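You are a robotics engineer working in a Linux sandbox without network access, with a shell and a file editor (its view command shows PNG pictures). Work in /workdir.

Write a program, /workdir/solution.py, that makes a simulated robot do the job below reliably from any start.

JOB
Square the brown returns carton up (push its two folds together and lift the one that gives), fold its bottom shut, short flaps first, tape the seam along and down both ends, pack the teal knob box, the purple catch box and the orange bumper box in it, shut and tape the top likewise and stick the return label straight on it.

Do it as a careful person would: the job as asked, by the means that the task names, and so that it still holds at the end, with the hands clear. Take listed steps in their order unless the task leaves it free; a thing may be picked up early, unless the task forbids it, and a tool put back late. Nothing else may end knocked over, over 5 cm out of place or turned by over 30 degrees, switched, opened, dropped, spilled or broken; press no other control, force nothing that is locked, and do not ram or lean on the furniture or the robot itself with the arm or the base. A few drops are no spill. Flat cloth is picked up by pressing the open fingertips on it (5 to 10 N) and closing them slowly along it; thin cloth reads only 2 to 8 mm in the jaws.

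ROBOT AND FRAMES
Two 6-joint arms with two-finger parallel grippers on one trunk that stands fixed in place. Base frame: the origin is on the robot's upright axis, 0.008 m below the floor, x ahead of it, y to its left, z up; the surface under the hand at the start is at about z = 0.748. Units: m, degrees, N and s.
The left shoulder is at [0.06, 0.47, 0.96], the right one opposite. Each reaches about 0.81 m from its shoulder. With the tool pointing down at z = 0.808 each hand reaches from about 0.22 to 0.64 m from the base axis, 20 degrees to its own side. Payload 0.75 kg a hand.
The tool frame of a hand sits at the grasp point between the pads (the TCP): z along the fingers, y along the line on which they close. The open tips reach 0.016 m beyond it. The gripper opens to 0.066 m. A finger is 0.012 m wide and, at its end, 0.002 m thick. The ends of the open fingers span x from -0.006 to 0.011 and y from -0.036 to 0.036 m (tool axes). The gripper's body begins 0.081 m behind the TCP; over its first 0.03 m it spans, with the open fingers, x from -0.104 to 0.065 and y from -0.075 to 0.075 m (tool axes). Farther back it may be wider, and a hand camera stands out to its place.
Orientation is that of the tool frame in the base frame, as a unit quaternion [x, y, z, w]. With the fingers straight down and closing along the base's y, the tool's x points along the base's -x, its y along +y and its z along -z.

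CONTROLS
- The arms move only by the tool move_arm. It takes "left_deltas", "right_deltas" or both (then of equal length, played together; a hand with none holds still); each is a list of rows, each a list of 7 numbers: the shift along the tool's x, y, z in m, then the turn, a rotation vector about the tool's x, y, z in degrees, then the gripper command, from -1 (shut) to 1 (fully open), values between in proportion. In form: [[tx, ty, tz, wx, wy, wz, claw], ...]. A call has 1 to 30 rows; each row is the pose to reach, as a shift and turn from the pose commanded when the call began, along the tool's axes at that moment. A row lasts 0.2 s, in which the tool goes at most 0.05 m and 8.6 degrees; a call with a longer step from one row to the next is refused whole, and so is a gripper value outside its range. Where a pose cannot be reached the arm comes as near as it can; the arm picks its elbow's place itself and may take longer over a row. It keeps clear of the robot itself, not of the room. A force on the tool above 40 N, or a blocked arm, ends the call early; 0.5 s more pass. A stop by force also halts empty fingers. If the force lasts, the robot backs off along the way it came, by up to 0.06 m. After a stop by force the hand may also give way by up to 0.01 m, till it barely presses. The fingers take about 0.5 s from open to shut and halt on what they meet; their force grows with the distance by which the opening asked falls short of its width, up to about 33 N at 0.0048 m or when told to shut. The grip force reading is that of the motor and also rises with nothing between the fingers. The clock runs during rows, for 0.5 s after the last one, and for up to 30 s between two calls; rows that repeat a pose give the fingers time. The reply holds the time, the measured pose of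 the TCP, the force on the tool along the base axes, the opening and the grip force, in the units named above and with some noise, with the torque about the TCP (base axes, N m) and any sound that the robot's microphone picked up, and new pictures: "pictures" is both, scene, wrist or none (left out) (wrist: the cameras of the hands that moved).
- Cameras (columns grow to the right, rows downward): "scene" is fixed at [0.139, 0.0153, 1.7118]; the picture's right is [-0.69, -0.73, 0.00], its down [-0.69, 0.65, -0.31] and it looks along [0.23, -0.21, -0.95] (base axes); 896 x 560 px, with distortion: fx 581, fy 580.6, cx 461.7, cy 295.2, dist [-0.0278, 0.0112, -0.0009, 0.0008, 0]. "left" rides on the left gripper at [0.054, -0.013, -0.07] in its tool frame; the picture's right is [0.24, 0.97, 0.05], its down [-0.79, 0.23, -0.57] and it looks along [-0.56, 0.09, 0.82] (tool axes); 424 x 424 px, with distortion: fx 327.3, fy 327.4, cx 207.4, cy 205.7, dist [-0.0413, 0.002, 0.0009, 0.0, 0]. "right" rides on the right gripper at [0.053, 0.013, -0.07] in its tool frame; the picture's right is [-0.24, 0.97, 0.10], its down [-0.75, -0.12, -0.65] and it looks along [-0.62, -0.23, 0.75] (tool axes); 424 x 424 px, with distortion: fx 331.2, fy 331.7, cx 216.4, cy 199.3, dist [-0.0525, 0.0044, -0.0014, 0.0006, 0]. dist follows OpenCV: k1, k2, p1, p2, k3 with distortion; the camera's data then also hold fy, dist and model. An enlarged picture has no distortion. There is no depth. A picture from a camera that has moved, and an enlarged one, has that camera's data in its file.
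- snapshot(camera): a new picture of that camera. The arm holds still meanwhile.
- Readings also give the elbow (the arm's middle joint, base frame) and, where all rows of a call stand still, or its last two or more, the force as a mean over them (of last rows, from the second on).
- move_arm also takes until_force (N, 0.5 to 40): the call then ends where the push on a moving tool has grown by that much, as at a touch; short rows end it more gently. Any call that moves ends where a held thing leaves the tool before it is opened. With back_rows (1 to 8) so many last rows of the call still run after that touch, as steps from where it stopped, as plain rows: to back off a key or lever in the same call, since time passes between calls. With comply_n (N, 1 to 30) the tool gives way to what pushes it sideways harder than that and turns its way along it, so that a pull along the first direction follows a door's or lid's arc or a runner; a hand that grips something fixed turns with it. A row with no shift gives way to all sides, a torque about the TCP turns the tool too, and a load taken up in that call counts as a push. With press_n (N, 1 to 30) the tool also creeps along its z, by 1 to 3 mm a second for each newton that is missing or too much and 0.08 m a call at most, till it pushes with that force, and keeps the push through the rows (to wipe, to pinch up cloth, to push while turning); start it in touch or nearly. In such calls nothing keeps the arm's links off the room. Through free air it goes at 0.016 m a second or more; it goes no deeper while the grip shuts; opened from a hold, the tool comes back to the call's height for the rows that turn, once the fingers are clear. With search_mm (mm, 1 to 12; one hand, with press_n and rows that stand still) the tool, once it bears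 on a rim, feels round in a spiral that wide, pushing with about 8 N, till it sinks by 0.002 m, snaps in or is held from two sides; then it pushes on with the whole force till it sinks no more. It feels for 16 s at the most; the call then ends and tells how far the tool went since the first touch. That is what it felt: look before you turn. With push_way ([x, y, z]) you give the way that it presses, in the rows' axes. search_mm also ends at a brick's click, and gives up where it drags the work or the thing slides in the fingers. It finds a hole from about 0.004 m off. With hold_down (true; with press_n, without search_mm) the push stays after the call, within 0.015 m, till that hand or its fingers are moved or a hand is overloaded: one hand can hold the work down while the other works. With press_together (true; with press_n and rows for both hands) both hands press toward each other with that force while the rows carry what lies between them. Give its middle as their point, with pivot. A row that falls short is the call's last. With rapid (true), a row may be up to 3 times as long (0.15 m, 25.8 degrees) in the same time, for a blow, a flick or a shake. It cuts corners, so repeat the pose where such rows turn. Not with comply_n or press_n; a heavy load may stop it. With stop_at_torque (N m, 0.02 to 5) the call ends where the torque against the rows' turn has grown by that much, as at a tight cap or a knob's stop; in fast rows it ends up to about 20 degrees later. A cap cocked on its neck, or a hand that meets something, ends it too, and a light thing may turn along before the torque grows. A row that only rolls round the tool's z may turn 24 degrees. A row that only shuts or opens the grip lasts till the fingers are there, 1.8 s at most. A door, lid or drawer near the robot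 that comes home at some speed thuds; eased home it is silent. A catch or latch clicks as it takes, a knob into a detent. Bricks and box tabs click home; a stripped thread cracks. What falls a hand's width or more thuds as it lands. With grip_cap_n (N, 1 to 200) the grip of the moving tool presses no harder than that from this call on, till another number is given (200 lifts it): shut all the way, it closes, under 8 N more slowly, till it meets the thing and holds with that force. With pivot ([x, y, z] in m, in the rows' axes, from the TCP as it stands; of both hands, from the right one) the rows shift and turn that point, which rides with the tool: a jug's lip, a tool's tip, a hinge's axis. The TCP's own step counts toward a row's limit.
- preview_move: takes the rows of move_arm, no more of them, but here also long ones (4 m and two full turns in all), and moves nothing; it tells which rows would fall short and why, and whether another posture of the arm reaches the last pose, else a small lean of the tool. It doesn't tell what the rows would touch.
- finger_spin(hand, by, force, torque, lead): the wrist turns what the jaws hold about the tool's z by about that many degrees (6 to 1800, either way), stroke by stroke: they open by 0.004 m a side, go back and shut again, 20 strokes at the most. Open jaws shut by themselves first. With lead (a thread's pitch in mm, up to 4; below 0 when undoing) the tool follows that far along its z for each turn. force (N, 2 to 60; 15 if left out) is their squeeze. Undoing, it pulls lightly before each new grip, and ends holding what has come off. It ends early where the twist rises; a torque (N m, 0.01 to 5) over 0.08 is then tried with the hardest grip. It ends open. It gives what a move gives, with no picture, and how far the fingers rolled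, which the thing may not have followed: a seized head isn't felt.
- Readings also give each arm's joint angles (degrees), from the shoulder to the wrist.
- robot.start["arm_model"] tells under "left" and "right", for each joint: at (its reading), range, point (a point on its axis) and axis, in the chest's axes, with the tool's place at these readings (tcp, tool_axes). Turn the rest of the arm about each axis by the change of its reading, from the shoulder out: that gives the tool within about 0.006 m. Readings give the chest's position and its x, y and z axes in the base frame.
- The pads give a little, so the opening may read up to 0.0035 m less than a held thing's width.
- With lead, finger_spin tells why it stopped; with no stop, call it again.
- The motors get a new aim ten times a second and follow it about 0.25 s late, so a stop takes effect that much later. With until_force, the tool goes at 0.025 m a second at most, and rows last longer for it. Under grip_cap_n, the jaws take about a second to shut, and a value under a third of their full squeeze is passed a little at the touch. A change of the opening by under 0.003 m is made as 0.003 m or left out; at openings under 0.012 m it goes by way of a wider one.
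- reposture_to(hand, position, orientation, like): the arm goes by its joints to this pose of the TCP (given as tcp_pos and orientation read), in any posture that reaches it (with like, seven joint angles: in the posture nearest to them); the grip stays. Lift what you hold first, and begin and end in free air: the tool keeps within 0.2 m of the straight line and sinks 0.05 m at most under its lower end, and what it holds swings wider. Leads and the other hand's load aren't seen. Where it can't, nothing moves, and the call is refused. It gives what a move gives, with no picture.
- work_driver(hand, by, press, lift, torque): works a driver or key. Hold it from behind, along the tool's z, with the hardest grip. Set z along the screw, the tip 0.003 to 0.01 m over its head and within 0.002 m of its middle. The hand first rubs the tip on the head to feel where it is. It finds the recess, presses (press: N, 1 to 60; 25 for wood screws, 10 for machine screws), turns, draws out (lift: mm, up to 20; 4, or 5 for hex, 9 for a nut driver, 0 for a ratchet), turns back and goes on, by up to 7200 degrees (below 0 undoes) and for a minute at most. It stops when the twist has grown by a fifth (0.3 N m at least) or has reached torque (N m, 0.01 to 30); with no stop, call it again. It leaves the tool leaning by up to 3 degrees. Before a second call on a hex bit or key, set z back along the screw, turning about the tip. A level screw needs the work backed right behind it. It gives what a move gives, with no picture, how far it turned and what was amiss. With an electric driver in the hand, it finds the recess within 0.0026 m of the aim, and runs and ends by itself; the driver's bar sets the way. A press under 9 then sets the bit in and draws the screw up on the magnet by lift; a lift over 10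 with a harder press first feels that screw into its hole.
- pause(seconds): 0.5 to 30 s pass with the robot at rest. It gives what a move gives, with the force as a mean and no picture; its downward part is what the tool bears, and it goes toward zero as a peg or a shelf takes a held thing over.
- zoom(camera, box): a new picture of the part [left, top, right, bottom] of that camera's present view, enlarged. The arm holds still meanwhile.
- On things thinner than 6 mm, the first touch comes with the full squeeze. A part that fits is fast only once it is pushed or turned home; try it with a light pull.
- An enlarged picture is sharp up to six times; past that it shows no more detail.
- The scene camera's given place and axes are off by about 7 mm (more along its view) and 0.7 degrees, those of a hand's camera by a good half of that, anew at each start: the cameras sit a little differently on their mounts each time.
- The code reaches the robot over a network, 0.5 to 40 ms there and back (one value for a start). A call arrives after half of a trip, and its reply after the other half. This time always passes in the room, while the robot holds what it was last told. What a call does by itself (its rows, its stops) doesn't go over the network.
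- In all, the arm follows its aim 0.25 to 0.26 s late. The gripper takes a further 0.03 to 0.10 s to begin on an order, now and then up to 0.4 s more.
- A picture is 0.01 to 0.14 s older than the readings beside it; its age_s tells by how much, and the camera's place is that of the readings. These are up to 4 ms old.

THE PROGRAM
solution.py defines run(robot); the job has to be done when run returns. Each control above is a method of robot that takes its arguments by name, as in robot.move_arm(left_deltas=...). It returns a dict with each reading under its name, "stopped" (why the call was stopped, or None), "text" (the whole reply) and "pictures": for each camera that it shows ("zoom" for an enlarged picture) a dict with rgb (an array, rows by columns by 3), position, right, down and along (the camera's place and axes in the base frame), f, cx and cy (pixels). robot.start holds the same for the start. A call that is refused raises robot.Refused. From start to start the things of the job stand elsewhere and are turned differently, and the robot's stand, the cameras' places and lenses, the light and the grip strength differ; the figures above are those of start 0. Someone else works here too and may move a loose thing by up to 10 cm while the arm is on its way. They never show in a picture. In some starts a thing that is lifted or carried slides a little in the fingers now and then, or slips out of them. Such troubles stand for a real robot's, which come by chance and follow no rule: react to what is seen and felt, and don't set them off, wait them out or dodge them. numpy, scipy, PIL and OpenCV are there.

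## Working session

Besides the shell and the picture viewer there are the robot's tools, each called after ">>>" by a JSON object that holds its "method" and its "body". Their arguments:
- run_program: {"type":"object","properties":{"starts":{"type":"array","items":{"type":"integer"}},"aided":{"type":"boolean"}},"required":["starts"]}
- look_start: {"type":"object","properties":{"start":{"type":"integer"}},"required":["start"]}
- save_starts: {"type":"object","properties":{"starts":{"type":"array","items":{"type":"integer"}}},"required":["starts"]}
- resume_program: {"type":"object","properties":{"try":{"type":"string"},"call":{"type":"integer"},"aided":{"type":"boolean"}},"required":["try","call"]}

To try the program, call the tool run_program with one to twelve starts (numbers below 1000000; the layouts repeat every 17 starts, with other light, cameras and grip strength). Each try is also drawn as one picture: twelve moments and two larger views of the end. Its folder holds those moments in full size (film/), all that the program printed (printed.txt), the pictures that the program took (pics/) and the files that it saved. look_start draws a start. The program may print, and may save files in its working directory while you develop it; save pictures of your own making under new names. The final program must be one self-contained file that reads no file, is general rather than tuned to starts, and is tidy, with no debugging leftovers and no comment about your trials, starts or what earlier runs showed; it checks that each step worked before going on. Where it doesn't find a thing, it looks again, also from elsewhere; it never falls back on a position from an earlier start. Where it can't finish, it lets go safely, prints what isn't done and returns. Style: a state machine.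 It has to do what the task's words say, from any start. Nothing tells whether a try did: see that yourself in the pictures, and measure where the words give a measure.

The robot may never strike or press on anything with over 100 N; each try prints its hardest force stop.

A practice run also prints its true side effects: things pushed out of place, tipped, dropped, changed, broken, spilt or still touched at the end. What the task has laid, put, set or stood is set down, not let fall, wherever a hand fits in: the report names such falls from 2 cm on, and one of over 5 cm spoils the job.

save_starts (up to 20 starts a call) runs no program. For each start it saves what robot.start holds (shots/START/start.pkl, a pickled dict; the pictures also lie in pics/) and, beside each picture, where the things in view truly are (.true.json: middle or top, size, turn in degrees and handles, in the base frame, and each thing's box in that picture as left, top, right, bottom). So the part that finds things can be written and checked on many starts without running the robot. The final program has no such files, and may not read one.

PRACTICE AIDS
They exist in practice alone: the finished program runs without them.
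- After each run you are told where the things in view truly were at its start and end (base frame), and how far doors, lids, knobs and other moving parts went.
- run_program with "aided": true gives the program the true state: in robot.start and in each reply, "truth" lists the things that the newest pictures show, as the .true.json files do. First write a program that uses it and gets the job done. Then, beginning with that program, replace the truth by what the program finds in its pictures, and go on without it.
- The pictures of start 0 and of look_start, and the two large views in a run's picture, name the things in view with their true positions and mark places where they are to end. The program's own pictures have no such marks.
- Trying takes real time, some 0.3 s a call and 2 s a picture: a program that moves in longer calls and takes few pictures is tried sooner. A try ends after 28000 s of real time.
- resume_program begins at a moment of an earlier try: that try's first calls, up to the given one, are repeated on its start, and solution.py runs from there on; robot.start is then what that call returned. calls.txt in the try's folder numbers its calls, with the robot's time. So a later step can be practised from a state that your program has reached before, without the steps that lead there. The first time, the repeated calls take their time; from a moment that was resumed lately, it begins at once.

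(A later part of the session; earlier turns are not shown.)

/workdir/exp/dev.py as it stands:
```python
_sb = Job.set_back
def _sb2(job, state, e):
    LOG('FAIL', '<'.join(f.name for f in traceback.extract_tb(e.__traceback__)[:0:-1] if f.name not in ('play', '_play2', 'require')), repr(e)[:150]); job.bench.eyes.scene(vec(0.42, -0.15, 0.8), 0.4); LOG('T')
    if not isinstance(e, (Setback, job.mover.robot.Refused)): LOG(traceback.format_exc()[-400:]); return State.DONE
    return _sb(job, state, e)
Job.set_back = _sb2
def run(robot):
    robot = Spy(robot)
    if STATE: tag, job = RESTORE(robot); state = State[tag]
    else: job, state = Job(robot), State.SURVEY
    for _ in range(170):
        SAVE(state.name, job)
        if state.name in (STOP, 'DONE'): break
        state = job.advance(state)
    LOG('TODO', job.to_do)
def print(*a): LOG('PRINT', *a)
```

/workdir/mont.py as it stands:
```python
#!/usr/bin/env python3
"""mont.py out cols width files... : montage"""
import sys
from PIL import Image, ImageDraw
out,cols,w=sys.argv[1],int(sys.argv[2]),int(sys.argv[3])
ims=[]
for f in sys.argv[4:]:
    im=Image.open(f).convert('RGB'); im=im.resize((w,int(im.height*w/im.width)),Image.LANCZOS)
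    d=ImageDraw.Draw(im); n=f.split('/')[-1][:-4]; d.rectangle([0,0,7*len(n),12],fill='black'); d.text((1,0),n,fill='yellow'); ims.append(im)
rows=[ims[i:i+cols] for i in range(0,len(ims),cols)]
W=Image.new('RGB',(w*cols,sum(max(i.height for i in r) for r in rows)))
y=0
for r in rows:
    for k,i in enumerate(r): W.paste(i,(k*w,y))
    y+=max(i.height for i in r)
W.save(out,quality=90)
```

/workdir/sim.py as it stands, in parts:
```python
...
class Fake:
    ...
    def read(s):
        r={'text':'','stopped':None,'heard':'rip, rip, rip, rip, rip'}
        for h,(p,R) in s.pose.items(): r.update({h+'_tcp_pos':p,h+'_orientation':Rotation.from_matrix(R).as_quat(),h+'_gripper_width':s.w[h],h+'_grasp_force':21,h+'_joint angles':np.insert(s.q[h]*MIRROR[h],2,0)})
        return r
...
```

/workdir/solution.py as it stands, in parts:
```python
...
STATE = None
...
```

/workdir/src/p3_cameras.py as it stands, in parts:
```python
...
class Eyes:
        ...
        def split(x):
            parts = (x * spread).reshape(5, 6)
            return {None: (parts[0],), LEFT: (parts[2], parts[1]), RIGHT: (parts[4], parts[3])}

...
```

```bash
cd /workdir; cat > FAILS <<'E'
#!/bin/bash
for d in /workdir/runs/$1*; do echo "${d##*start} $(grep -h 'FAIL\|TODO' $d/log.txt | sed 's/Setback//; s/the move was stopped: stopped in//' | cut -c1-120 | tr '\n' ';')"; done
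E
chmod +x FAILS; ./FAILS 094; ./TT '094*' | cut -c1-200; ./PP '094*' 4
```

```text
215 [676 1328] TODO [];
246 [191 376] FAIL crease_short ('a short flap has sprung back');[367 664] FAIL check_tape ('some tape is missing');[499 905] FAIL check_hold<lift<pick_box<pack_box<pack ('the teal knob box is not in the fingers');[527 941] FAIL look<approach<pick_box<pack_box<pack ('the teal knob box was not found');[554 974] FAIL look<approach<pick_box<pack_box<pack ('the teal knob box was not found');[581 1006] FAIL look<approach<pick_box<pack_box<pack ('the teal knob box was not found');[608 1039] FAIL look<approach<pick_box<pack_box<pack ('the teal knob box was not found');[635 1071] FAIL look<approach<pick_box<pack_box<pack ('the teal knob box was not found');[643 1083] TODO ['teal knob box', 'purple catch box', 'orange bumper box', 'taping the top shut', 'return label'];
301 [380 720] FAIL travel<approach<pack_box<pack (' row 6 (right hand): the held thing left the tool; the commanded pose is ;[702 1279] FAIL check_tape ('some tape is missing');[803 1484] TODO [];
302 [429 873] FAIL check_hold<lift<pick_box<pack_box<pack ('the purple catch box is not in the fingers');[450 913] FAIL travel<approach<pick_box<shift_box<pack_box<pack ("a place is beyond the right arm's reach");[630 1228] FAIL fold_flap<fold_long ('a flap has sprung back');[773 1502] TODO [];
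312 [57 112] FAIL pop_open<open_up ('the carton has not opened');[95 164] FAIL pop_open<open_up ('the carton has not opened');[725 1372] TODO [];
315 [70 137] FAIL pop_open<open_up ('the carton has not opened');[397 751] FAIL check_hold<lift<pick_box<pack_box<pack ('the teal knob box is not in the fingers');[721 1368] TODO [];
407 [34 81] FAIL check_hold<lift<pick_box<shift_box<clear_boxes<make_room ('the purple catch box is not in the fingers');[292 541] FAIL check_tape ('some tape is missing');[727 1364] TODO [];
412 [654 1264] TODO [];
413 [87 202] FAIL check_hold<lift<pick_box<shift_box<clear_boxes<set_in_place ('the teal knob box is not in the fingers');[115 256] FAIL go<lift<pick_box<shift_box<clear_boxes<set_in_place (' row 6 (right hand): the held thing left the tool; ;[349 679] FAIL check_tape ('some tape is missing');[769 1407] FAIL check_tape ('some tape is missing');[787 1435] FAIL go<lift<lift_gun<take_gun (' row 6 (right hand): the held thing left the tool; the commanded pose is now;[876 1625] TODO [];
415 [207 375] FAIL crease_short ('a short flap has sprung back');[274 492] FAIL go<lift<lift_gun<take_gun (' row 7 (right hand): the held thing left the tool; the commanded pose is now ;[430 762] FAIL go<lift<pick_box<shift_box<pack_box<pack (' row 5 (left hand): the held thing left the tool; the commande;[567 1018] FAIL go<fold_flap<fold_short (' row 7 (right hand): the force on the tool passed its limit at 50 N (the readi;[589 1048] FAIL go<fold_flap<fold_short (' row 7 (right hand): the force on the tool passed its limit at 51 N (the readi;[626 1099] FAIL go<fold_flap<fold_short (' row 7 (right hand): the force on the tool passed its limit at 53 N (the readi;[648 1129] FAIL go<fold_flap<fold_short (' row 6 (right hand): the force on the tool passed its limit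 at 54 N (the readi;[685 1183] FAIL go<fold_flap<fold_short (' row 7 (right hand): the force on the tool passed its limit at 57 N (the readi;[722 1235] FAIL go<fold_flap<fold_short (' row 7 (right hand): the force on the tool passed its limit at 56 N (the readi;[731 1248] TODO ['taping the top shut', 'return label'];

094_215@209 FW -53>-5,-5 w25.1 r2; fs 97>29,-2 r3; ns 24>-129,-1 r7; NW -16>-59,-9 w25.7 r1; s NW -13>-55,-12 w26.7 r3; bare[] 
094_215@557 s s ns 35>-98,-7 r9; NW -16>-55,-11 w25.4 r1; NW -11>-57,-16 w27.0 r1; s bare[]
094_246@258 FW -46>-4,-4 w24.8 r1; FW -48>2,-4 w25.5 r3; fs 102>33,-6 r4; ns 40>-99,-4 r9; s NW -11>-55,-17 w26.0 r0; ns -117>-83,13 r3; s bare[33] 
094_246@386 NW -12>-55,-17 w26.5 r1; s NW -3>-47,7 w25.9 r2; bare[]
094_301@217 FW -48>3,-5 w25.4 r3; fs 95>25,-2 r5; ns 20>-133,-2 r8; s NW -12>-54,-12 w25.7 r1; s NW -5>-48,-4 w26.4 r3; bare[] 
094_301@611 FW -51>2,-10 w25.7 r4; fs 89>25,-4 r3; ns 19>-139,-7 r8; s NW -13>-54,-6 w25.7 r1; s NW -8>-51,-5 w27.1 r3; bare[3] 
094_301@721 NW -15>-59,-13 w26.7 r0; s NW -8>-52,1 w26.7 r3; bare[]
094_302@230 FW -49>6,1 w22.4 r4; fs 95>28,-4 r3; ns 20>-128,-9 r7; s NW -12>-54,-8 w22.9 r3; bare[] 
094_302@666 s s FW -48>-9,4 w23.1 r5; fs 105>41,-7 r4; ns 36>-100,-3 r8; s s NW -11>-58,-3 w21.8 r4; bare[]
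094_312@270 FW -50>-7,-4 w25.1 r3; fs 103>41,0 r4; ns 34>-101,-3 r9; s s s NW -13>-59,6 w24.8 r3; bare[] 
094_312@622 FW -51>-5,-9 w25.4 r3; fs 92>24,2 r4; ns 16>-132,-12 r7; s s NW -13>-56,-9 w25.1 r4; bare[]
094_315@242 FW -41>7,3 w22.9 r4; fs 102>33,-3 r4; ns 27>-106,0 r7; s NW -5>-53,-4 w22.9 r3; bare[] 
094_315@616 FW -47>4,2 w23.0 r4; fs 98>30,-2 r4; ns 27>-127,-7 r7; s NW -10>-48,-1 w21.8 r3; bare[]
094_407@217 FW -46>-5,-5 w22.7 r3; fs 100>31,-3 r5; ns 34>-101,5 r8; s NW -21>-64,-4 w23.0 r2; bare[3] 
094_407@311 s NW -8>-48,-6 w22.5 r3; bare[] 
094_407@608 FW -50>-4,-1 w23.0 r3; fs 99>31,-3 r3; s ns 27>-126,-21 r1; s ns 22>-127,-14 r8; s s NW -17>-57,-8 w23.0 r4; bare[]
094_412@206 FW -49>-7,-1 w23.1 r3; fs 105>38,-5 r4; ns 37>-97,-3 r8; s NW -9>-46,-8 w21.8 r3; bare[] 
094_412@550 FW -49>0,3 w22.8 r3; fs 102>33,-4 r2; ns 27>-127,-4 r8; s NW -4>-41,-3 w21.8 r3; bare[]
094_413@257 FW -49>5,-4 w25.3 r4; fs 97>29,-1 r3; ns 22>-133,-9 r8; NW -7>-52,-7 w25.2 r0; ns -118>-84,2 r3; s bare[33] 
094_413@368 NW -12>-55,-16 w26.4 r0; s ns -117>-81,5 r3; bare[] 
094_413@657 FW -47>6,-2 w25.6 r4; fs 98>27,-2 r2; s ns 37>-97,-8 r10; NW -10>-52,-11 w25.7 r1; NW 5>8,4 w25.1 r1; s bare[33] 
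094_413@806 s s NW -13>-58,-6 w26.5 r4; bare[]
094_415@300 FW -50>-8,1 w22.9 r3; fs 100>37,-2 r5; ns 40>-96,1 r9; s NW -11>-51,1 w21.8 r3; bare[]
094_215; r0.31 pitch79/63 [-9 19 15]; P17 f26/18 LW2; P18 f23/18 LW6; P16 f16/16 LW14; P7 f8/7 LW30
094_246; r0.37 pitch79/62 [-8 16 16]; P19 f24/24 LW2; P19 f22/17 LW6; P19 f16/19 LW14; P9 f10/9 LW31
094_301; r0.34 pitch68/52 [-7 20 18]; P21 f28/25 LW2; P22 f23/24 LW7; P21 f19/21 LW15; P10 f10/10 LW30
094_302; r0.35 pitch59/61 [-9 20 16]; P19 f27/19 LW3; P20 f21/21 LW7; P17 f17/17 LW15; P8 f13/9 LW30
094_312; r0.22 pitch76/60 [-8 24 17]; P23 f31/25 LW2; P25 f20/23 LW7; P23 f19/22 LW12 t1; P0 f9/7 LW2
094_312; r0.21 pitch67/60 [-2 18 21]; P24 f28/28 LW2; P26 f26/24 LW8; P23 f21/26 LW11 t1; P0 f11/6 LW2
094_312; r0.23 pitch76/60 [-7 24 17]; P21 f30/22 LW2; P22 f30/22 LW6; P18 f21/16 LW14; P7 f10/8 LW30
094_315; r0.26 pitch77/64 [-4 16 17]; P20 f23/20 LW2; P21 f25/21 LW6; P20 f18/20 LW10 t1; P17 f10/15 LW2 t11
094_315; r0.25 pitch77/64 [-10  25  22]; P16 f35/17 LW2; P18 f31/17 LW2 t2; P16 f23/16 LW13; P9 f14/10 LW23 t2
094_407; r0.31 pitch70/60 [-11  23  18]; P20 f32/21 LW2; P20 f25/20 LW7; P18 f17/18 LW14; P7 f11/10 LW30
094_412; r0.37 pitch75/61 [-11  22  23]; P22 f34/22 LW2; P21 f33/20 LW7; P21 f28/20 LW15; P11 f10/9 LW30
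094_413; r0.31 pitch67/45 [-3 16 12]; P18 f21/20 LW3; P19 f26/20 LW7; P16 f12/18 LW15; P7 f9/8 LW30
094_415; r0.41 pitch79/56 [-7 15 18]; P18 f24/19 LW2; P18 f22/19 LW6; P18 f20/18 LW14; P10 f9/10 LW30
```

```bash
cd /workdir; W=190 ./F 246 470 530 | grep -v "!!" | sed 's/| .*\(\[\.[0-9]* -\)/| \1/' | head -40; grep -h "^\[49[3-9]," runs/094_start246/readings.txt | cut -c1-170; W=170 ./F 415 535 592 | grep -v "!!" | sed 's/| .*\(\[\.[0-9]* -\)/| \1/' | head -40; sed -n 1,200p src/p5_things.py
```

```text
479 carton (.359 -.172 -35 .749 88 .770 3 -.287 .568) .324 | [.405 -.11 .801] y-35
479 == SET_IN_PLACE
479 == PACK
479 shift teal knob box (-.000 -.030 60 0 0) .692 ['left']
483 find teal knob box (.281 .149 -7 .749 1.013) .79 | [.284 .149 .768] 173
490 T [0,1,-2] [0,1,-2] | [.405 -.11 .801] y-35
496 find teal knob box (.282 .119 53 .749 1.013) .734 | [.284 .118 .768] -127
499 FAIL check_hold<lift<pick_box<pack_box<pack ('the teal knob box is not in the fingers')
500 T | [.405 -.11 .801] y-35
500 == RECOVER
511 carton (.359 -.171 -35 .749 89 1.916 2 -.060 -.451) .329 | [.405 -.11 .801] y-35
511 == SET_IN_PLACE
511 == PACK
515 find teal knob box (.344 .144 66 .749 1.013) .261 | [.334 .138 .776] -110
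519 find teal knob box (.331 .130 71 .749 1.013) .247 | [.334 .138 .776] -110
523 find teal knob box (.331 .130 71 .749 1.013) .247 | [.334 .138 .776] -110
527 find teal knob box (.333 .132 80 .749 1.013) .197 | [.334 .138 .776] -110
527 FAIL look<approach<pick_box<pack_box<pack ('the teal knob box was not found')
528 T | [.405 -.11 .801] y-35
528 == RECOVER

[493, [0.2744, 0.4718, 1.0418], [5.2, 0.4, 1.4], 0.0588, [0.2589, -0.5453, 1.0437], [0.1, -0.3, 4.4], 0.0657]
[494, [0.2744, 0.4718, 1.0418], [4.9, -0.3, 0.9], 0.0588, [0.2839, 0.1232, 0.8449], [-3.9, -13.3, 1.8], 0.0657]
[497, [0.2744, 0.4718, 1.0418], [5.0, -0.5, 1.3], 0.0588, [0.2851, 0.1255, 0.844], [-5.0, -15.4, -0.1], 0.0657]
[498, [0.2744, 0.4718, 1.0418], [5.3, 0.0, 1.6], 0.0588, [0.286, 0.1302, 0.8014], [-4.9, -15.1, 20.9], 0.0659]
[499, [0.2744, 0.4718, 1.0418], [5.0, -0.4, 1.6], 0.0588, [0.2816, 0.1261, 0.7799], [0.9, 4.7, 2.9], 0.0]
538 find orange bumper box (.399 .071 55 .737 .990) .62 | [.404 .069 .751] -125
545 carton (.422 -.171 -41 .737 93 -.047 6 -.543 1.160) .301 | [.474 -.113 .789] y-41
548 carton (.422 -.172 -41 .737 91 2 4 -3 1.404) .325 | [.474 -.113 .789] y-41
552 carton (.422 -.173 -41 .737 92 .230 4 -2 1.912) .332 | [.474 -.113 .789] y-41
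554 T [1,2,-1] [-1,0,2] | [.474 -.113 .789] y-41
557 == FOLD_SHORT
561 carton (.420 -.172 -41 .737 92 .244 3 -.933 3) .371 | [.474 -.113 .789] y-41
562   hover (.002 -.002 -.001) -1
564 T [-1,1,-2] [1,-2,-1] | [.474 -.113 .789] y-41
566 T [-1,1,-2] [14,-19,10] | [.462 -.107 .789] y-42
567 FAIL go<fold_flap<fold_short ('the move was stopped: stopped in row 7 (right hand): the force on the tool passed its limit at 50 N (the readings are from after
568 T | [.459 -.104 .789] y-42
568 == RECOVER
579 carton (.406 -.161 -43 .737 92 3 5 -3 1.279) .326 | [.459 -.104 .789] y-42
579 == SET_IN_PLACE
579 == FOLD_SHORT
583 carton (.404 -.160 -42 .737 92 1.280 3 -.956 3) .351 | [.459 -.104 .789] y-42
584   hover (-.002 .001 -.001) -1
586 T [-2,1,-1] [-1,0,-2] | [.459 -.104 .789] y-42
588 T [-2,1,-1] [12,-16,10] | [.446 -.095 .789] y-44
589 FAIL go<fold_flap<fold_short ('the move was stopped: stopped in row 7 (right hand): the force on the tool passed its limit at 51 N (the readings are from after
590 T | [.445 -.095 .789] y-44
590 == RECOVER

# ---------------------------------------------------------------- the things of the job
# A thing's parameters begin with x, y, yaw and the height of what it rests on.

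BOARD = 0.0035
HALF_LENGTH, HALF_WIDTH, HALF_HEIGHT = 0.11, 0.075, 0.0507  # of the carton, between its creases
FLAP = 0.075
FOLD_HEIGHT = 0.0087  # of the flat carton's upper crease

LABEL_HALF, LABEL_HEIGHT = vec(0.057, 0.038, 0.0002), 0.075
FEEDER = Slab(vec(0.0295, 0, 0.0372), np.eye(3), vec(0.0545, 0.06, 0.0372))  # from under the label's middle
LEAFLET = Slab(turn(1, -62) @ vec(0.1485, 0, -0.001), turn(1, -62), vec(0.1485, 0.21, 0.001))  # from its foot

# The tape gun's frame: x runs to its nose and z along its roller.
GUN_HALF_THICKNESS = 0.029
GUN_HANDLE = Slab(vec(-0.093, -0.017, 0), np.eye(3), vec(0.06, 0.011, 0.015))
GUN_ROLL, GUN_ROLLER = vec(0.036, 0.009, 0), vec(0.141, -0.051, 0)
ROLL_RADIUS, ROLLER_RADIUS = 0.054, 0.012


def pose_of(params):
    return params[[0, 1, 3]], turn(2, params[2])


def flat_shape():
    """The flat carton, from the middle of its lower long wall."""
    left, slit, right = -HALF_LENGTH, 2 * HALF_WIDTH - HALF_LENGTH, 2 * HALF_WIDTH + HALF_LENGTH
    low, high, edge = 2 * BOARD, FOLD_HEIGHT + BOARD, HALF_HEIGHT + FLAP
    lines = [((left, -HALF_HEIGHT, low), (left, HALF_HEIGHT, low), 10), ((right, -edge, high), (right, edge, high), 22)]
    for side in (-1, 1):
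        lines += [((slit, side * edge, high), (right, side * edge, high), 18),
                  ((left, side * edge, BOARD), (slit, side * edge, BOARD), 10),
                  ((left, side * HALF_HEIGHT, BOARD), (left, side * edge, BOARD), 6),
                  ((slit, side * HALF_HEIGHT, high), (slit, side * edge, high), 10),
                  ((slit - BOARD, side * HALF_HEIGHT, high), (slit - BOARD, side * edge, high), 10)]
    body = Slab(vec(HALF_WIDTH, 0, 0), np.eye(3), vec(HALF_WIDTH + HALF_LENGTH, edge, BOARD))
    return assemble([line_outline(vec(*a), vec(*b), n) for a, b, n in lines] + [solid(body)])


def feeder_shape():
    label = Slab(LABEL_HEIGHT * Z, np.eye(3), LABEL_HALF)
    return assemble([sheet_outline(label, (20, 14)), slab_outline(FEEDER, (8, 8, 5))])


def gun_shape():
    parts = [slab_outline(GUN_HANDLE, (16, 3, 4))]
    for side in (-Z, Z):
        parts += [ring_outline(GUN_ROLL + 0.024 * side, ROLL_RADIUS, 36),
                  ring_outline(GUN_ROLL + 0.0255 * side, 0.038, 28),
                  ring_outline(GUN_ROLLER + 0.026 * side, ROLLER_RADIUS, 16)]
    for centre, radius, half in ((GUN_ROLL, ROLL_RADIUS, 0.024), (GUN_ROLLER, ROLLER_RADIUS, 0.026)):
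        parts += [solid(Slab(centre, turn(2, angle), vec(0.96 * radius, 0.255 * radius, half)))
                  for angle in range(0, 180, 30)]
    return assemble(parts)


GUN_SHAPE = gun_shape()


def rigid(shape):
    return lambda params: assemble([shape], *pose_of(params))


def scaled_box(size):
    """The model of a small box, whose fifth parameter scales its usual size."""
    return lambda params: assemble([slab_outline(Slab(size * params[4] / 2 * Z, np.eye(3), size * params[4] / 2),
                                                 (8, 5, 3))], *pose_of(params))


def tint(rgb, hue):
    """From 0 to 1, how strongly pixels have a hue, given by its middle and width."""
    hsv = cv2.cvtColor(rgb.astype(np.float32), cv2.COLOR_RGB2HSV)
    return np.exp(-(wrap(hsv[..., 0] - hue[0]) / hue[1]) ** 4) * hsv[..., 1] ** 3 * (hsv[..., 2] > 40)


def colour_patches(rgb, hue, allowed):
    """Masks round the middles of the clearest box-sized patches of a hue."""
    colour = cv2.morphologyEx(tint(rgb, hue) * allowed, cv2.MORPH_CLOSE, np.ones((15, 15)))
    colour = cv2.GaussianBlur(colour, None, 8) - cv2.GaussianBlur(colour, None, 16)
    peaks = np.argsort(-colour * (colour == cv2.dilate(colour, np.ones((21, 21)))), axis=None)[:8]
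    rows, columns = np.indices(colour.shape)
    return [np.hypot(rows - row, columns - column) < 7 for row, column in zip(*np.unravel_index(peaks, colour.shape))]


class Thing:
    """Something on the table: its model, where it was last seen and how it is found.

    `top` is the height of its plainest edges, `yaws` the ways it may be turned, `hue` its
    colour if it is told by that, `enough` how well the views must show it, `least_x` the least x
    at which it is looked for and `stray` how far from where it was last seen.
    """

    def __init__(self, name, model, top, yaws, hue=None, enough=0.42, least_x=0.17, stray=0.25):
        self.name, self.model, self.top, self.yaws, self.hue = name, model, top, yaws, hue
        self.enough, self.least_x, self.stray = enough, least_x, stray
        self.params = None

    @property
    def pose(self):
        return pose_of(self.params)

    @property
    def outline(self):
        return self.model(self.params)

    @property
    def slabs(self):
        return self.outline.slabs

    def guesses(self, views, table, others):
        """Likely parameters, from sliding the outline over the whole table at each yaw."""
        plan = plan_view(views, table + self.top)
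        field = cv2.resize(edge_field(plan, 1), None, fx=0.5, fy=0.5, interpolation=cv2.INTER_AREA)
        spots = level_grid(PLAN_LOW - 0.0015, (1, 1), table, 0.003)[:field.shape[0], :field.shape[1]]
        allowed, scale = spots[..., 0] > self.least_x, 1
        for slab in others:
            allowed &= distance_to(slab, spots) > 0.008
        if self.params is not None:
            allowed &= np.linalg.norm(spots - self.pose[0], axis=2) < self.stray
            scale = self.params[4]
        areas = colour_patches(plan.rgb[::2, ::2], self.hue, allowed) if self.hue else [allowed]
        peaks = []
        for yaw in self.yaws:
            outline = self.model(vec(0, 0, yaw, 0, scale))
            level = (abs(outline.points[:, 2] - self.top) < 0.012) & (abs(outline.tangents[:, 2]) < 0.95)
            reach = math.ceil(abs(outline.points[level, :2]).max() / 0.003)
            down, across, _ = outline.tangents[level].T
            kernel = np.zeros((2 * reach + 1, 2 * reach + 1, 2), np.float32)
            rows, columns = (outline.points[level, :2] / 0.003 + reach).round().astype(int).T
            kernel[rows, columns] = np.c_[across ** 2 - down ** 2, 2 * across * down]
            scores = sum(cv2.filter2D(field[..., i], -1, kernel[..., i]) for i in (0, 1))
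            for area in areas:
                best = np.unravel_index(np.where(area, scores, -np.inf).argmax(), scores.shape)
                peaks.append((scores[best], vec(*spots[best][:2], yaw, table, scale)))
        guesses = []
        for _, guess in sorted(peaks, key=lambda peak: -peak[0]):
            if all(np.linalg.norm((guess - other)[:3] / (0.015, 0.015, 8)) > 1 for other in guesses):
                guesses.append(guess)
        return guesses[:max(len(areas), 4)]

    def find(self, views, table, others):
        """Updates the parameters from the views; tells how well they show the thing (0: not at all)."""
        fitter = Fitter(self.model, views, others)
        leeway = vec(0.01, 0.01, 4, 0, 0.05 if self.hue and self.params is None else 0)
        fit = None if self.params is None else fitter.refine(self.params, leeway)
        if fit is None or fitter.support(fit) < 1.4 * self.enough:
            other = max((fitter.locate([guess], leeway, 0.02) for guess in self.guesses(views, table, others)), key=fitter.support)
            if fit is None or fitter.support(other) > 1.15 * fitter.support(fit):
                fit = other
        LOG("find", self.name, fit, fitter.support(fit))
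        if fitter.support(fit) < self.enough:
            return 0
        self.params = fit
        return fitter.support(fit)


FLAT = "flat carton"
GUN, LABEL, GUIDE = FIXTURES = ("tape gun", "return label", "leaflet")
TEAL, PURPLE, ORANGE = BOXES = ("teal knob box", "purple catch box", "orange bumper box")


def things_of_the_job():
    return {thing.name: thing for thing in (
        Thing(FLAT, rigid(flat_shape()), 0.008, np.arange(-135, -44, 1.2), enough=0.22, stray=0.14),
        Thing(GUN, rigid(assemble([GUN_SHAPE], GUN_HALF_THICKNESS * Z)), 0.052, range(-90, 91, 2), enough=0.26),
        Thing(LABEL, rigid(feeder_shape()), LABEL_HEIGHT, range(-60, 61, 3), enough=0.35, stray=0.14),
        Thing(GUIDE, rigid(sheet_outline(LEAFLET, (12, 40))), 0.002, np.arange(-25, 26, 1.2), enough=0.24, least_x=0.45),
        Thing(TEAL, scaled_box(vec(0.09, 0.052, 0.036)), 0.036, range(0, 180, 5), (178, 24)),
        Thing(PURPLE, scaled_box(vec(0.1, 0.05, 0.034)), 0.034, range(0, 180, 5), (278, 36)),
        Thing(ORANGE, scaled_box(vec(0.08, 0.045, 0.03)), 0.03, range(0, 180, 5), (27, 18)))}


def table_height(points):
    """The height under which most features lie on the table, the flat carton or the label."""
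    heights = np.arange(0.72, 0.765, 0.0005)
    counts = [np.exp(-((points[:, 2] - level - heights[:, None]) / 0.002) ** 2).sum(1)
              for level in (0, FOLD_HEIGHT + BOARD, LABEL_HEIGHT)]
    return heights[np.sqrt(counts).sum(0).argmax()]


def table_edge(views, table, slabs):
    """The x of the table's near edge ahead of the right arm: the farthest strong line across."""
    plan = plan_view(views, table)
    tone = cv2.GaussianBlur(np.log(plan.rgb.astype(np.float32) + 25), None, 1.5)
    shown = cv2.erode(plan.rgb.max(2), np.ones((15, 15)))
    contrasts = []
    for slant in np.arange(-0.2, 0.2, 0.01):
        lines = level_grid((0.16, -0.5), (0.42, 0.3), table, 0.004)
        lines[..., 0] += slant * (lines[..., 1] + 0.15)
        bare = (sample(shown, plan.project(lines)) > 0) & np.all([distance_to(s, lines) > 0.02 for s in slabs], axis=0)
        step = sample(tone, plan.project(lines + 0.004 * X)) - sample(tone, plan.project(lines - 0.004 * X))
        contrasts.append((np.minimum(np.linalg.norm(step, axis=2), 0.6) * bare).sum(1) / (bare.sum(1) + 30))
    contrast = np.max(contrasts, axis=0)
    return 0.16 + 0.004 * np.flatnonzero(contrast >= 0.75 * contrast.max())[-1]
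```

```bash
cd /workdir; grep -h "FT=\|BT=" runs/094_start415/log.txt | sed 's/^\(\[[0-9]*\) [0-9]*\].*|/\1/; s/\[0\..*//; s/[BFLR]B=[0-9]* //g' | awk '{k=$0; sub(/^\[[0-9]+/,"",k); if(k!=p) printf "%s;", $0; p=k}' | cut -c1-1500; echo; grep STATE runs/094_start415/log.txt | awk '{printf "%s %s ",$1,$5}' | cut -c1-900; echo; python3 mont.py v/a.jpg 3 450 $(./PIC 094_415 560 561 566)
# long-flap lean (truth) at the time of every first short fold
python3 - <<'E'
import re,glob
for d in sorted(glob.glob('/workdir/runs/09[234]*')):
    o=[]
    for part in open(d+'/log.txt').read().split('==== STATE '):
        if part.startswith('FOLD_SHORT'):
            v=[int(x) for x in re.findall(r'[FB][BT]=(-?\d+)',part.split(' hover')[0]) if int(x)<60]
            if v: o.append(sorted(set(v)))
    if o: print(d[-3:],o,end='; ')
E
```

```text
[131 FT=4 LW=83 ;[152 FT=3 LW=83 ;[154 FT=4 LW=83 ;[156 BT=2 FT=3 LW=87 ;[158 FT=4 LW=87 ;[170 FT=3 LW=87 ;[185 FT=4 LW=87 ;[187 FT=3 LW=88 ;[201 BT=8 LW=89 ;[207 FT=3 LW=88 ;[226 FT=3 LW=90 ;[243 FT=4 LW=90 ;[245 FT=4 LW=89 ;[259 BT=-2 LW=88 ;[261 BT=3 FT=5 LW=88 ;[263 BT=4 FT=4 LW=88 ;[267 FT=4 LW=88 ;[275 BT=4 FT=4 ;[285 BT=4 FT=4 LW=88 ;[308 BT=4 LW=88 ;[342 BT=2 LW=88 ;[371 FT=3 LW=88 ;[400 BT=2 LW=88 ;[407 BT=2 FT=3 LW=88 ;[488 FT=3 LW=88 ;[508 BT=2 FT=3 LW=88 ;[512 BT=2 FT=3 ;[514 BT=2 FT=3 LW=88 ;[528 FT=3 LW=88 ;[548 BT=2 FT=3 LW=88 ;[564 BT=2 FT=3 ;[566 BT=2 FT=3 LW=88 RT=2 ;[568 BT=2 FT=3 LW=88 ;[586 BT=2 FT=3 ;[588 BT=2 FT=3 RT=2 ;[590 BT=2 FT=3 LW=88 ;[609 FT=3 LW=88 ;[616 BT=2 FT=3 LW=88 ;[623 BT=2 FT=3 ;[625 BT=2 FT=3 LW=88 RT=2 ;[627 BT=2 FT=3 LW=88 ;[645 BT=2 FT=3 ;[647 BT=2 FT=3 LW=88 RT=2 ;[649 BT=2 FT=3 LW=88 ;[668 FT=3 LW=88 ;[675 BT=2 FT=3 LW=88 ;[682 BT=2 FT=3 ;[684 BT=2 FT=3 LW=88 RT=2 ;[686 BT=2 FT=3 LW=88 ;[705 FT=3 LW=88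 ;[712 BT=2 FT=3 LW=88 ;[719 BT=2 FT=3 ;[721 BT=2 FT=3 LW=88 RT=2 ;[723 BT=2 FT=3 LW=88 ;

[0 SURVEY [28 MAKE_ROOM [57 OPEN_UP [97 SQUARE [114 SET_IN_PLACE [131 SET_IN_PLACE [145 SET_IN_PLACE [145 FOLD_SHORT [162 SET_IN_PLACE [162 CREASE_SHORT [176 SET_IN_PLACE [176 FOLD_SHORT [193 SET_IN_PLACE [193 CREASE_SHORT [208 RECOVER [218 SET_IN_PLACE [218 CREASE_SHORT [232 SET_IN_PLACE [232 FOLD_LONG [249 SET_IN_PLACE [249 FOLD_LONG [267 SET_IN_PLACE [267 TAKE_GUN [275 RECOVER [285 TAKE_GUN [300 TAPE [358 RETURN_GUN [365 CHECK_TAPE [371 SET_IN_PLACE [386 SET_IN_PLACE [386 TURN_OVER [407 SET_IN_PLACE [421 SET_IN_PLACE [421 PACK [431 RECOVER [441 SET_IN_PLACE [441 PACK [477 PACK [517 PACK [557 FOLD_SHORT [568 RECOVER [579 SET_IN_PLACE [579 FOLD_SHORT [590 RECOVER [601 SET_IN_PLACE [616 SET_IN_PLACE [616 FOLD_SHORT [627 RECOVER [638 SET_IN_PLACE [638 FOLD_SHORT [649 RECOVER [660 SET_IN_PLACE [675 SET_IN_PLACE [675 FOLD_SHORT [686 RECOVER [697 SET_IN_PLACE [712 SET_IN_PLACE [712 FOLD_SHOR

211 [[3], [3], [2], [2]]; 308 [[2], [2], [2]]; 312 [[-3], [-3]]; 407 [[2], [2]]; 415 [[4], [3], [2, 3], [2, 3], [2, 3], [2, 3], [2, 3], [2, 3]]; 
```

View /workdir/v/a.jpg

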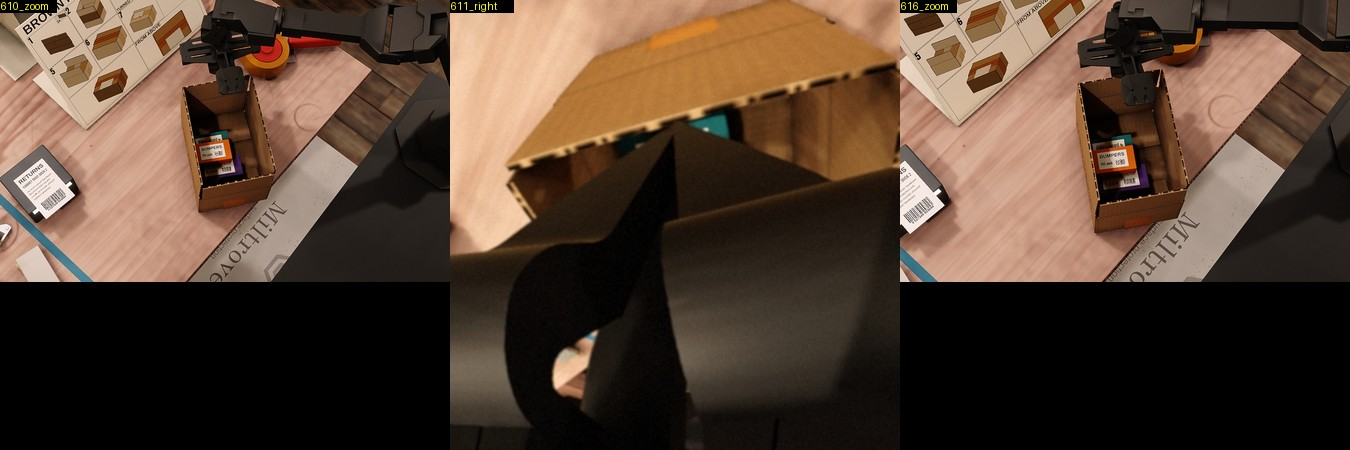

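```bash
cd /workdir; python3 - <<'E'
import re,glob,math
R={'FOLD_SHORT':[],'FOLD_LONG':[]}
for d in sorted(glob.glob('/workdir/runs/09[234]*')):
    for part in open(d+'/log.txt').read().split('==== STATE '):
        k=part.split()[0]
        if k in R and ' hover' in part:
            T=re.findall(r'T \[\S*\] \[(\S*)\]',part.split(' hover')[1])
            if len(T)>1:
                e=list(map(int,T[1].split(','))); R[k].append((round(math.hypot(*e[:2])),e[2],d[-3:]))
for k,v in R.items(): print(k,len(v),sorted(v)[len(v)//2],sorted(v)[-12:])
E
W=190 ./F 302 420 452 | grep -v "!!" | sed 's/| .*\(\[\.[0-9]* -\)/| \1/'; W=190 ./F 302 612 632 | grep -v "!!" | sed 's/[BFLR]B=[0-9]* //g'; W=190 ./F 413 480 620 | grep "purple\|T \[" | sed 's/| .*\(\[\.[0-9]* -\)/| \1/'
```

```text
FOLD_SHORT 127 (3, -3, '315') [(6, 3, '316'), (7, -5, '309'), (7, -4, '312'), (8, -4, '234'), (8, 3, '413'), (10, 2, '306'), (19, 9, '415'), (19, 10, '415'), (20, 10, '415'), (21, 10, '415'), (21, 10, '415'), (24, 10, '415')]
FOLD_LONG 121 (1, 13, '241') [(3, 10, '309'), (3, 11, '413'), (4, 1, '209'), (4, 6, '211'), (4, 7, '220'), (4, 7, '302'), (4, 7, '315'), (5, 3, '315'), (5, 4, '306'), (5, 9, '241'), (6, 5, '241'), (7, 5, '301')]
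420 T [0,0,0] [-2,-1,1] | [.486 -.093 .79] y-40
426 find purple catch box (.389 .064 55 .737 1.048) .696 | [.39 .064 .756] -125
429 FAIL check_hold<lift<pick_box<pack_box<pack ('the purple catch box is not in the fingers')
430 T | [.486 -.093 .79] y-40
430 == RECOVER
441 carton (.440 -.154 -40 .737 92 .453 2 -.715 1.148) .31 | [.486 -.093 .79] y-40
441 == SET_IN_PLACE
441 == PACK
441 shift purple catch box (-.015 -.390 30 0 0) 1 ['right']
445 find purple catch box (.407 .134 62 .737 1.048) .658 | [.407 .133 .756] -118
449 find purple catch box (.407 .133 62 .737 1.048) .679 | [.407 .133 .756] -118
450 reach right (60 64 35 1.810 46 -3)
450 FAIL travel<approach<pick_box<shift_box<pack_box<pack ("a place is beyond the right arm's reach")
451 T | [.486 -.093 .79] y-40
451 == RECOVER

613 carton (.436 -.149 -42 .737 92 96 .942 85 46) .36 | BT=46 LT=89 LW=88 RT=95 [.485 -.091 .79] y-41
613 == SET_IN_PLACE
613 == FOLD_LONG
617 carton (.436 -.150 -42 .737 93 96 .736 83 47) .408 | BT=46 LT=89 LW=88 RT=95 [.485 -.091 .79] y-41
618   hover (.002 .001 .010) -.971
620 T [3,1,-1] [0,-1,10] | BT=46 LT=89 LW=88 RT=95 [.485 -.09 .79] y-41
622 T [3,1,-1] [0,-1,9] | BT=46 FT=32 LT=89 LW=88 RT=95 [.485 -.091 .79] y-41
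624 T [3,1,-1] [1,2,3] | BT=46 FT=11 LT=89 LW=88 RT=95 [.485 -.091 .79] y-41
626 T [3,1,-1] [2,0,12] | BT=46 FT=11 LT=89 LW=88 RT=95 [.485 -.091 .79] y-41
630 carton (.436 -.149 -41 .737 92 96 11 85 46) .332 | BT=46 FT=11 LT=89 LW=88 RT=95 [.485 -.091 .79] y-41
630 FAIL fold_flap<fold_long ('a flap has sprung back')
631 T | BT=46 FT=11 LT=89 LW=88 RT=95 [.485 -.091 .79] y-41
631 == RECOVER

488 T [0,0,1] [3,-1,3] | [.416 -.108 .787] y-37
491 shift purple catch box (-.015 -.015 0 0 0) .662 ['left']
495 find purple catch box (.469 .034 57 .738 1.067) .654 | [.471 .031 .753] 56
502 T [0,2,-2] [-1,0,-1] | [.416 -.108 .787] y-37
509 find purple catch box (.453 .019 58 .738 1.067) .627 | [.452 .014 .753] 56
525 T [-2,0,-1] [4,2,11] | [.417 -.105 .787] y-37
548 T [0,-1,0] [1,0,2] | [.416 -.105 .787] y-37
558 T [-1,1,-2] [1,-2,0] | [.416 -.105 .787] y-37
560 T [-1,1,-2] [0,-1,0] | [.416 -.105 .787] y-37
562 T [-1,1,-2] [-2,2,-2] | [.416 -.105 .787] y-37
564 T [-1,1,-2] [0,-1,2] | [.416 -.105 .787] y-37
576 T [-1,1,-2] [0,0,0] | [.416 -.105 .787] y-38
589 T [1,1,-1] [3,1,6] | [.417 -.105 .787] y-37
591 T [1,1,-1] [7,-3,3] | [.417 -.105 .787] y-37
593 T [1,1,-1] [6,-1,5] | [.417 -.105 .787] y-37
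595 T [1,1,-1] [1,1,9] | [.417 -.105 .787] y-37
607 T [1,0,0] [4,6,14] | [.416 -.104 .787] y-38
```

```bash
cd /workdir && ls && wc -l src/*.py solution.py && cat build.sh B && cat src/q_run.py
```

```text
B
DRY
F
FAILS
G
L
P
PIC
PP
R
S
T
TC
TT
__pycache__
_e.py
build.sh
cache
dry.py
dry.sh
ed.py
exp
last.sh
mk.sh
mont.py
off.py
pics
runs
shots
sim.py
solution.py
src
start0
v
   156 src/dev0.py
    86 src/harness.py
   214 src/p1_geometry.py
   392 src/p2_motion.py
   210 src/p3_cameras.py
   156 src/p4_fitting.py
   195 src/p5_things.py
   356 src/p6_bench.py
   490 src/p7_carton.py
   175 src/p8_boxes.py
   271 src/p9_tape.py
   117 src/p9b_label.py
   243 src/p9c_job.py
     6 src/q_run.py
  2923 solution.py
  5990 total
#!/bin/bash
# build.sh STOPSTATE [state.pkl] [extra.py] -> solution.py (dev)
cd /workdir; cat src/p?_*.py src/p9?_*.py src/harness.py > solution.py
python3 -c "
import sys,zlib,base64
print('STATE =', repr(base64.b64encode(zlib.compress(open(sys.argv[1],'rb').read()))) if len(sys.argv)>1 and sys.argv[1]!='-' else None)" $2 >> solution.py
echo "STOP = '$1'" >> solution.py
cat exp/dev.py $3 >> solution.py; python3 -m py_compile solution.py
#!/bin/bash
cd /workdir; (python3 _e.py && echo > _e.py && ./build.sh "$@" && echo built) || echo "broken (" > solution.py
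def run(robot):
    job, state = Job(robot), State.SURVEY
    while state is not State.DONE:
        state = job.advance(state)
    if job.to_do:
        print("Not done:", ", ".join(job.to_do))
```

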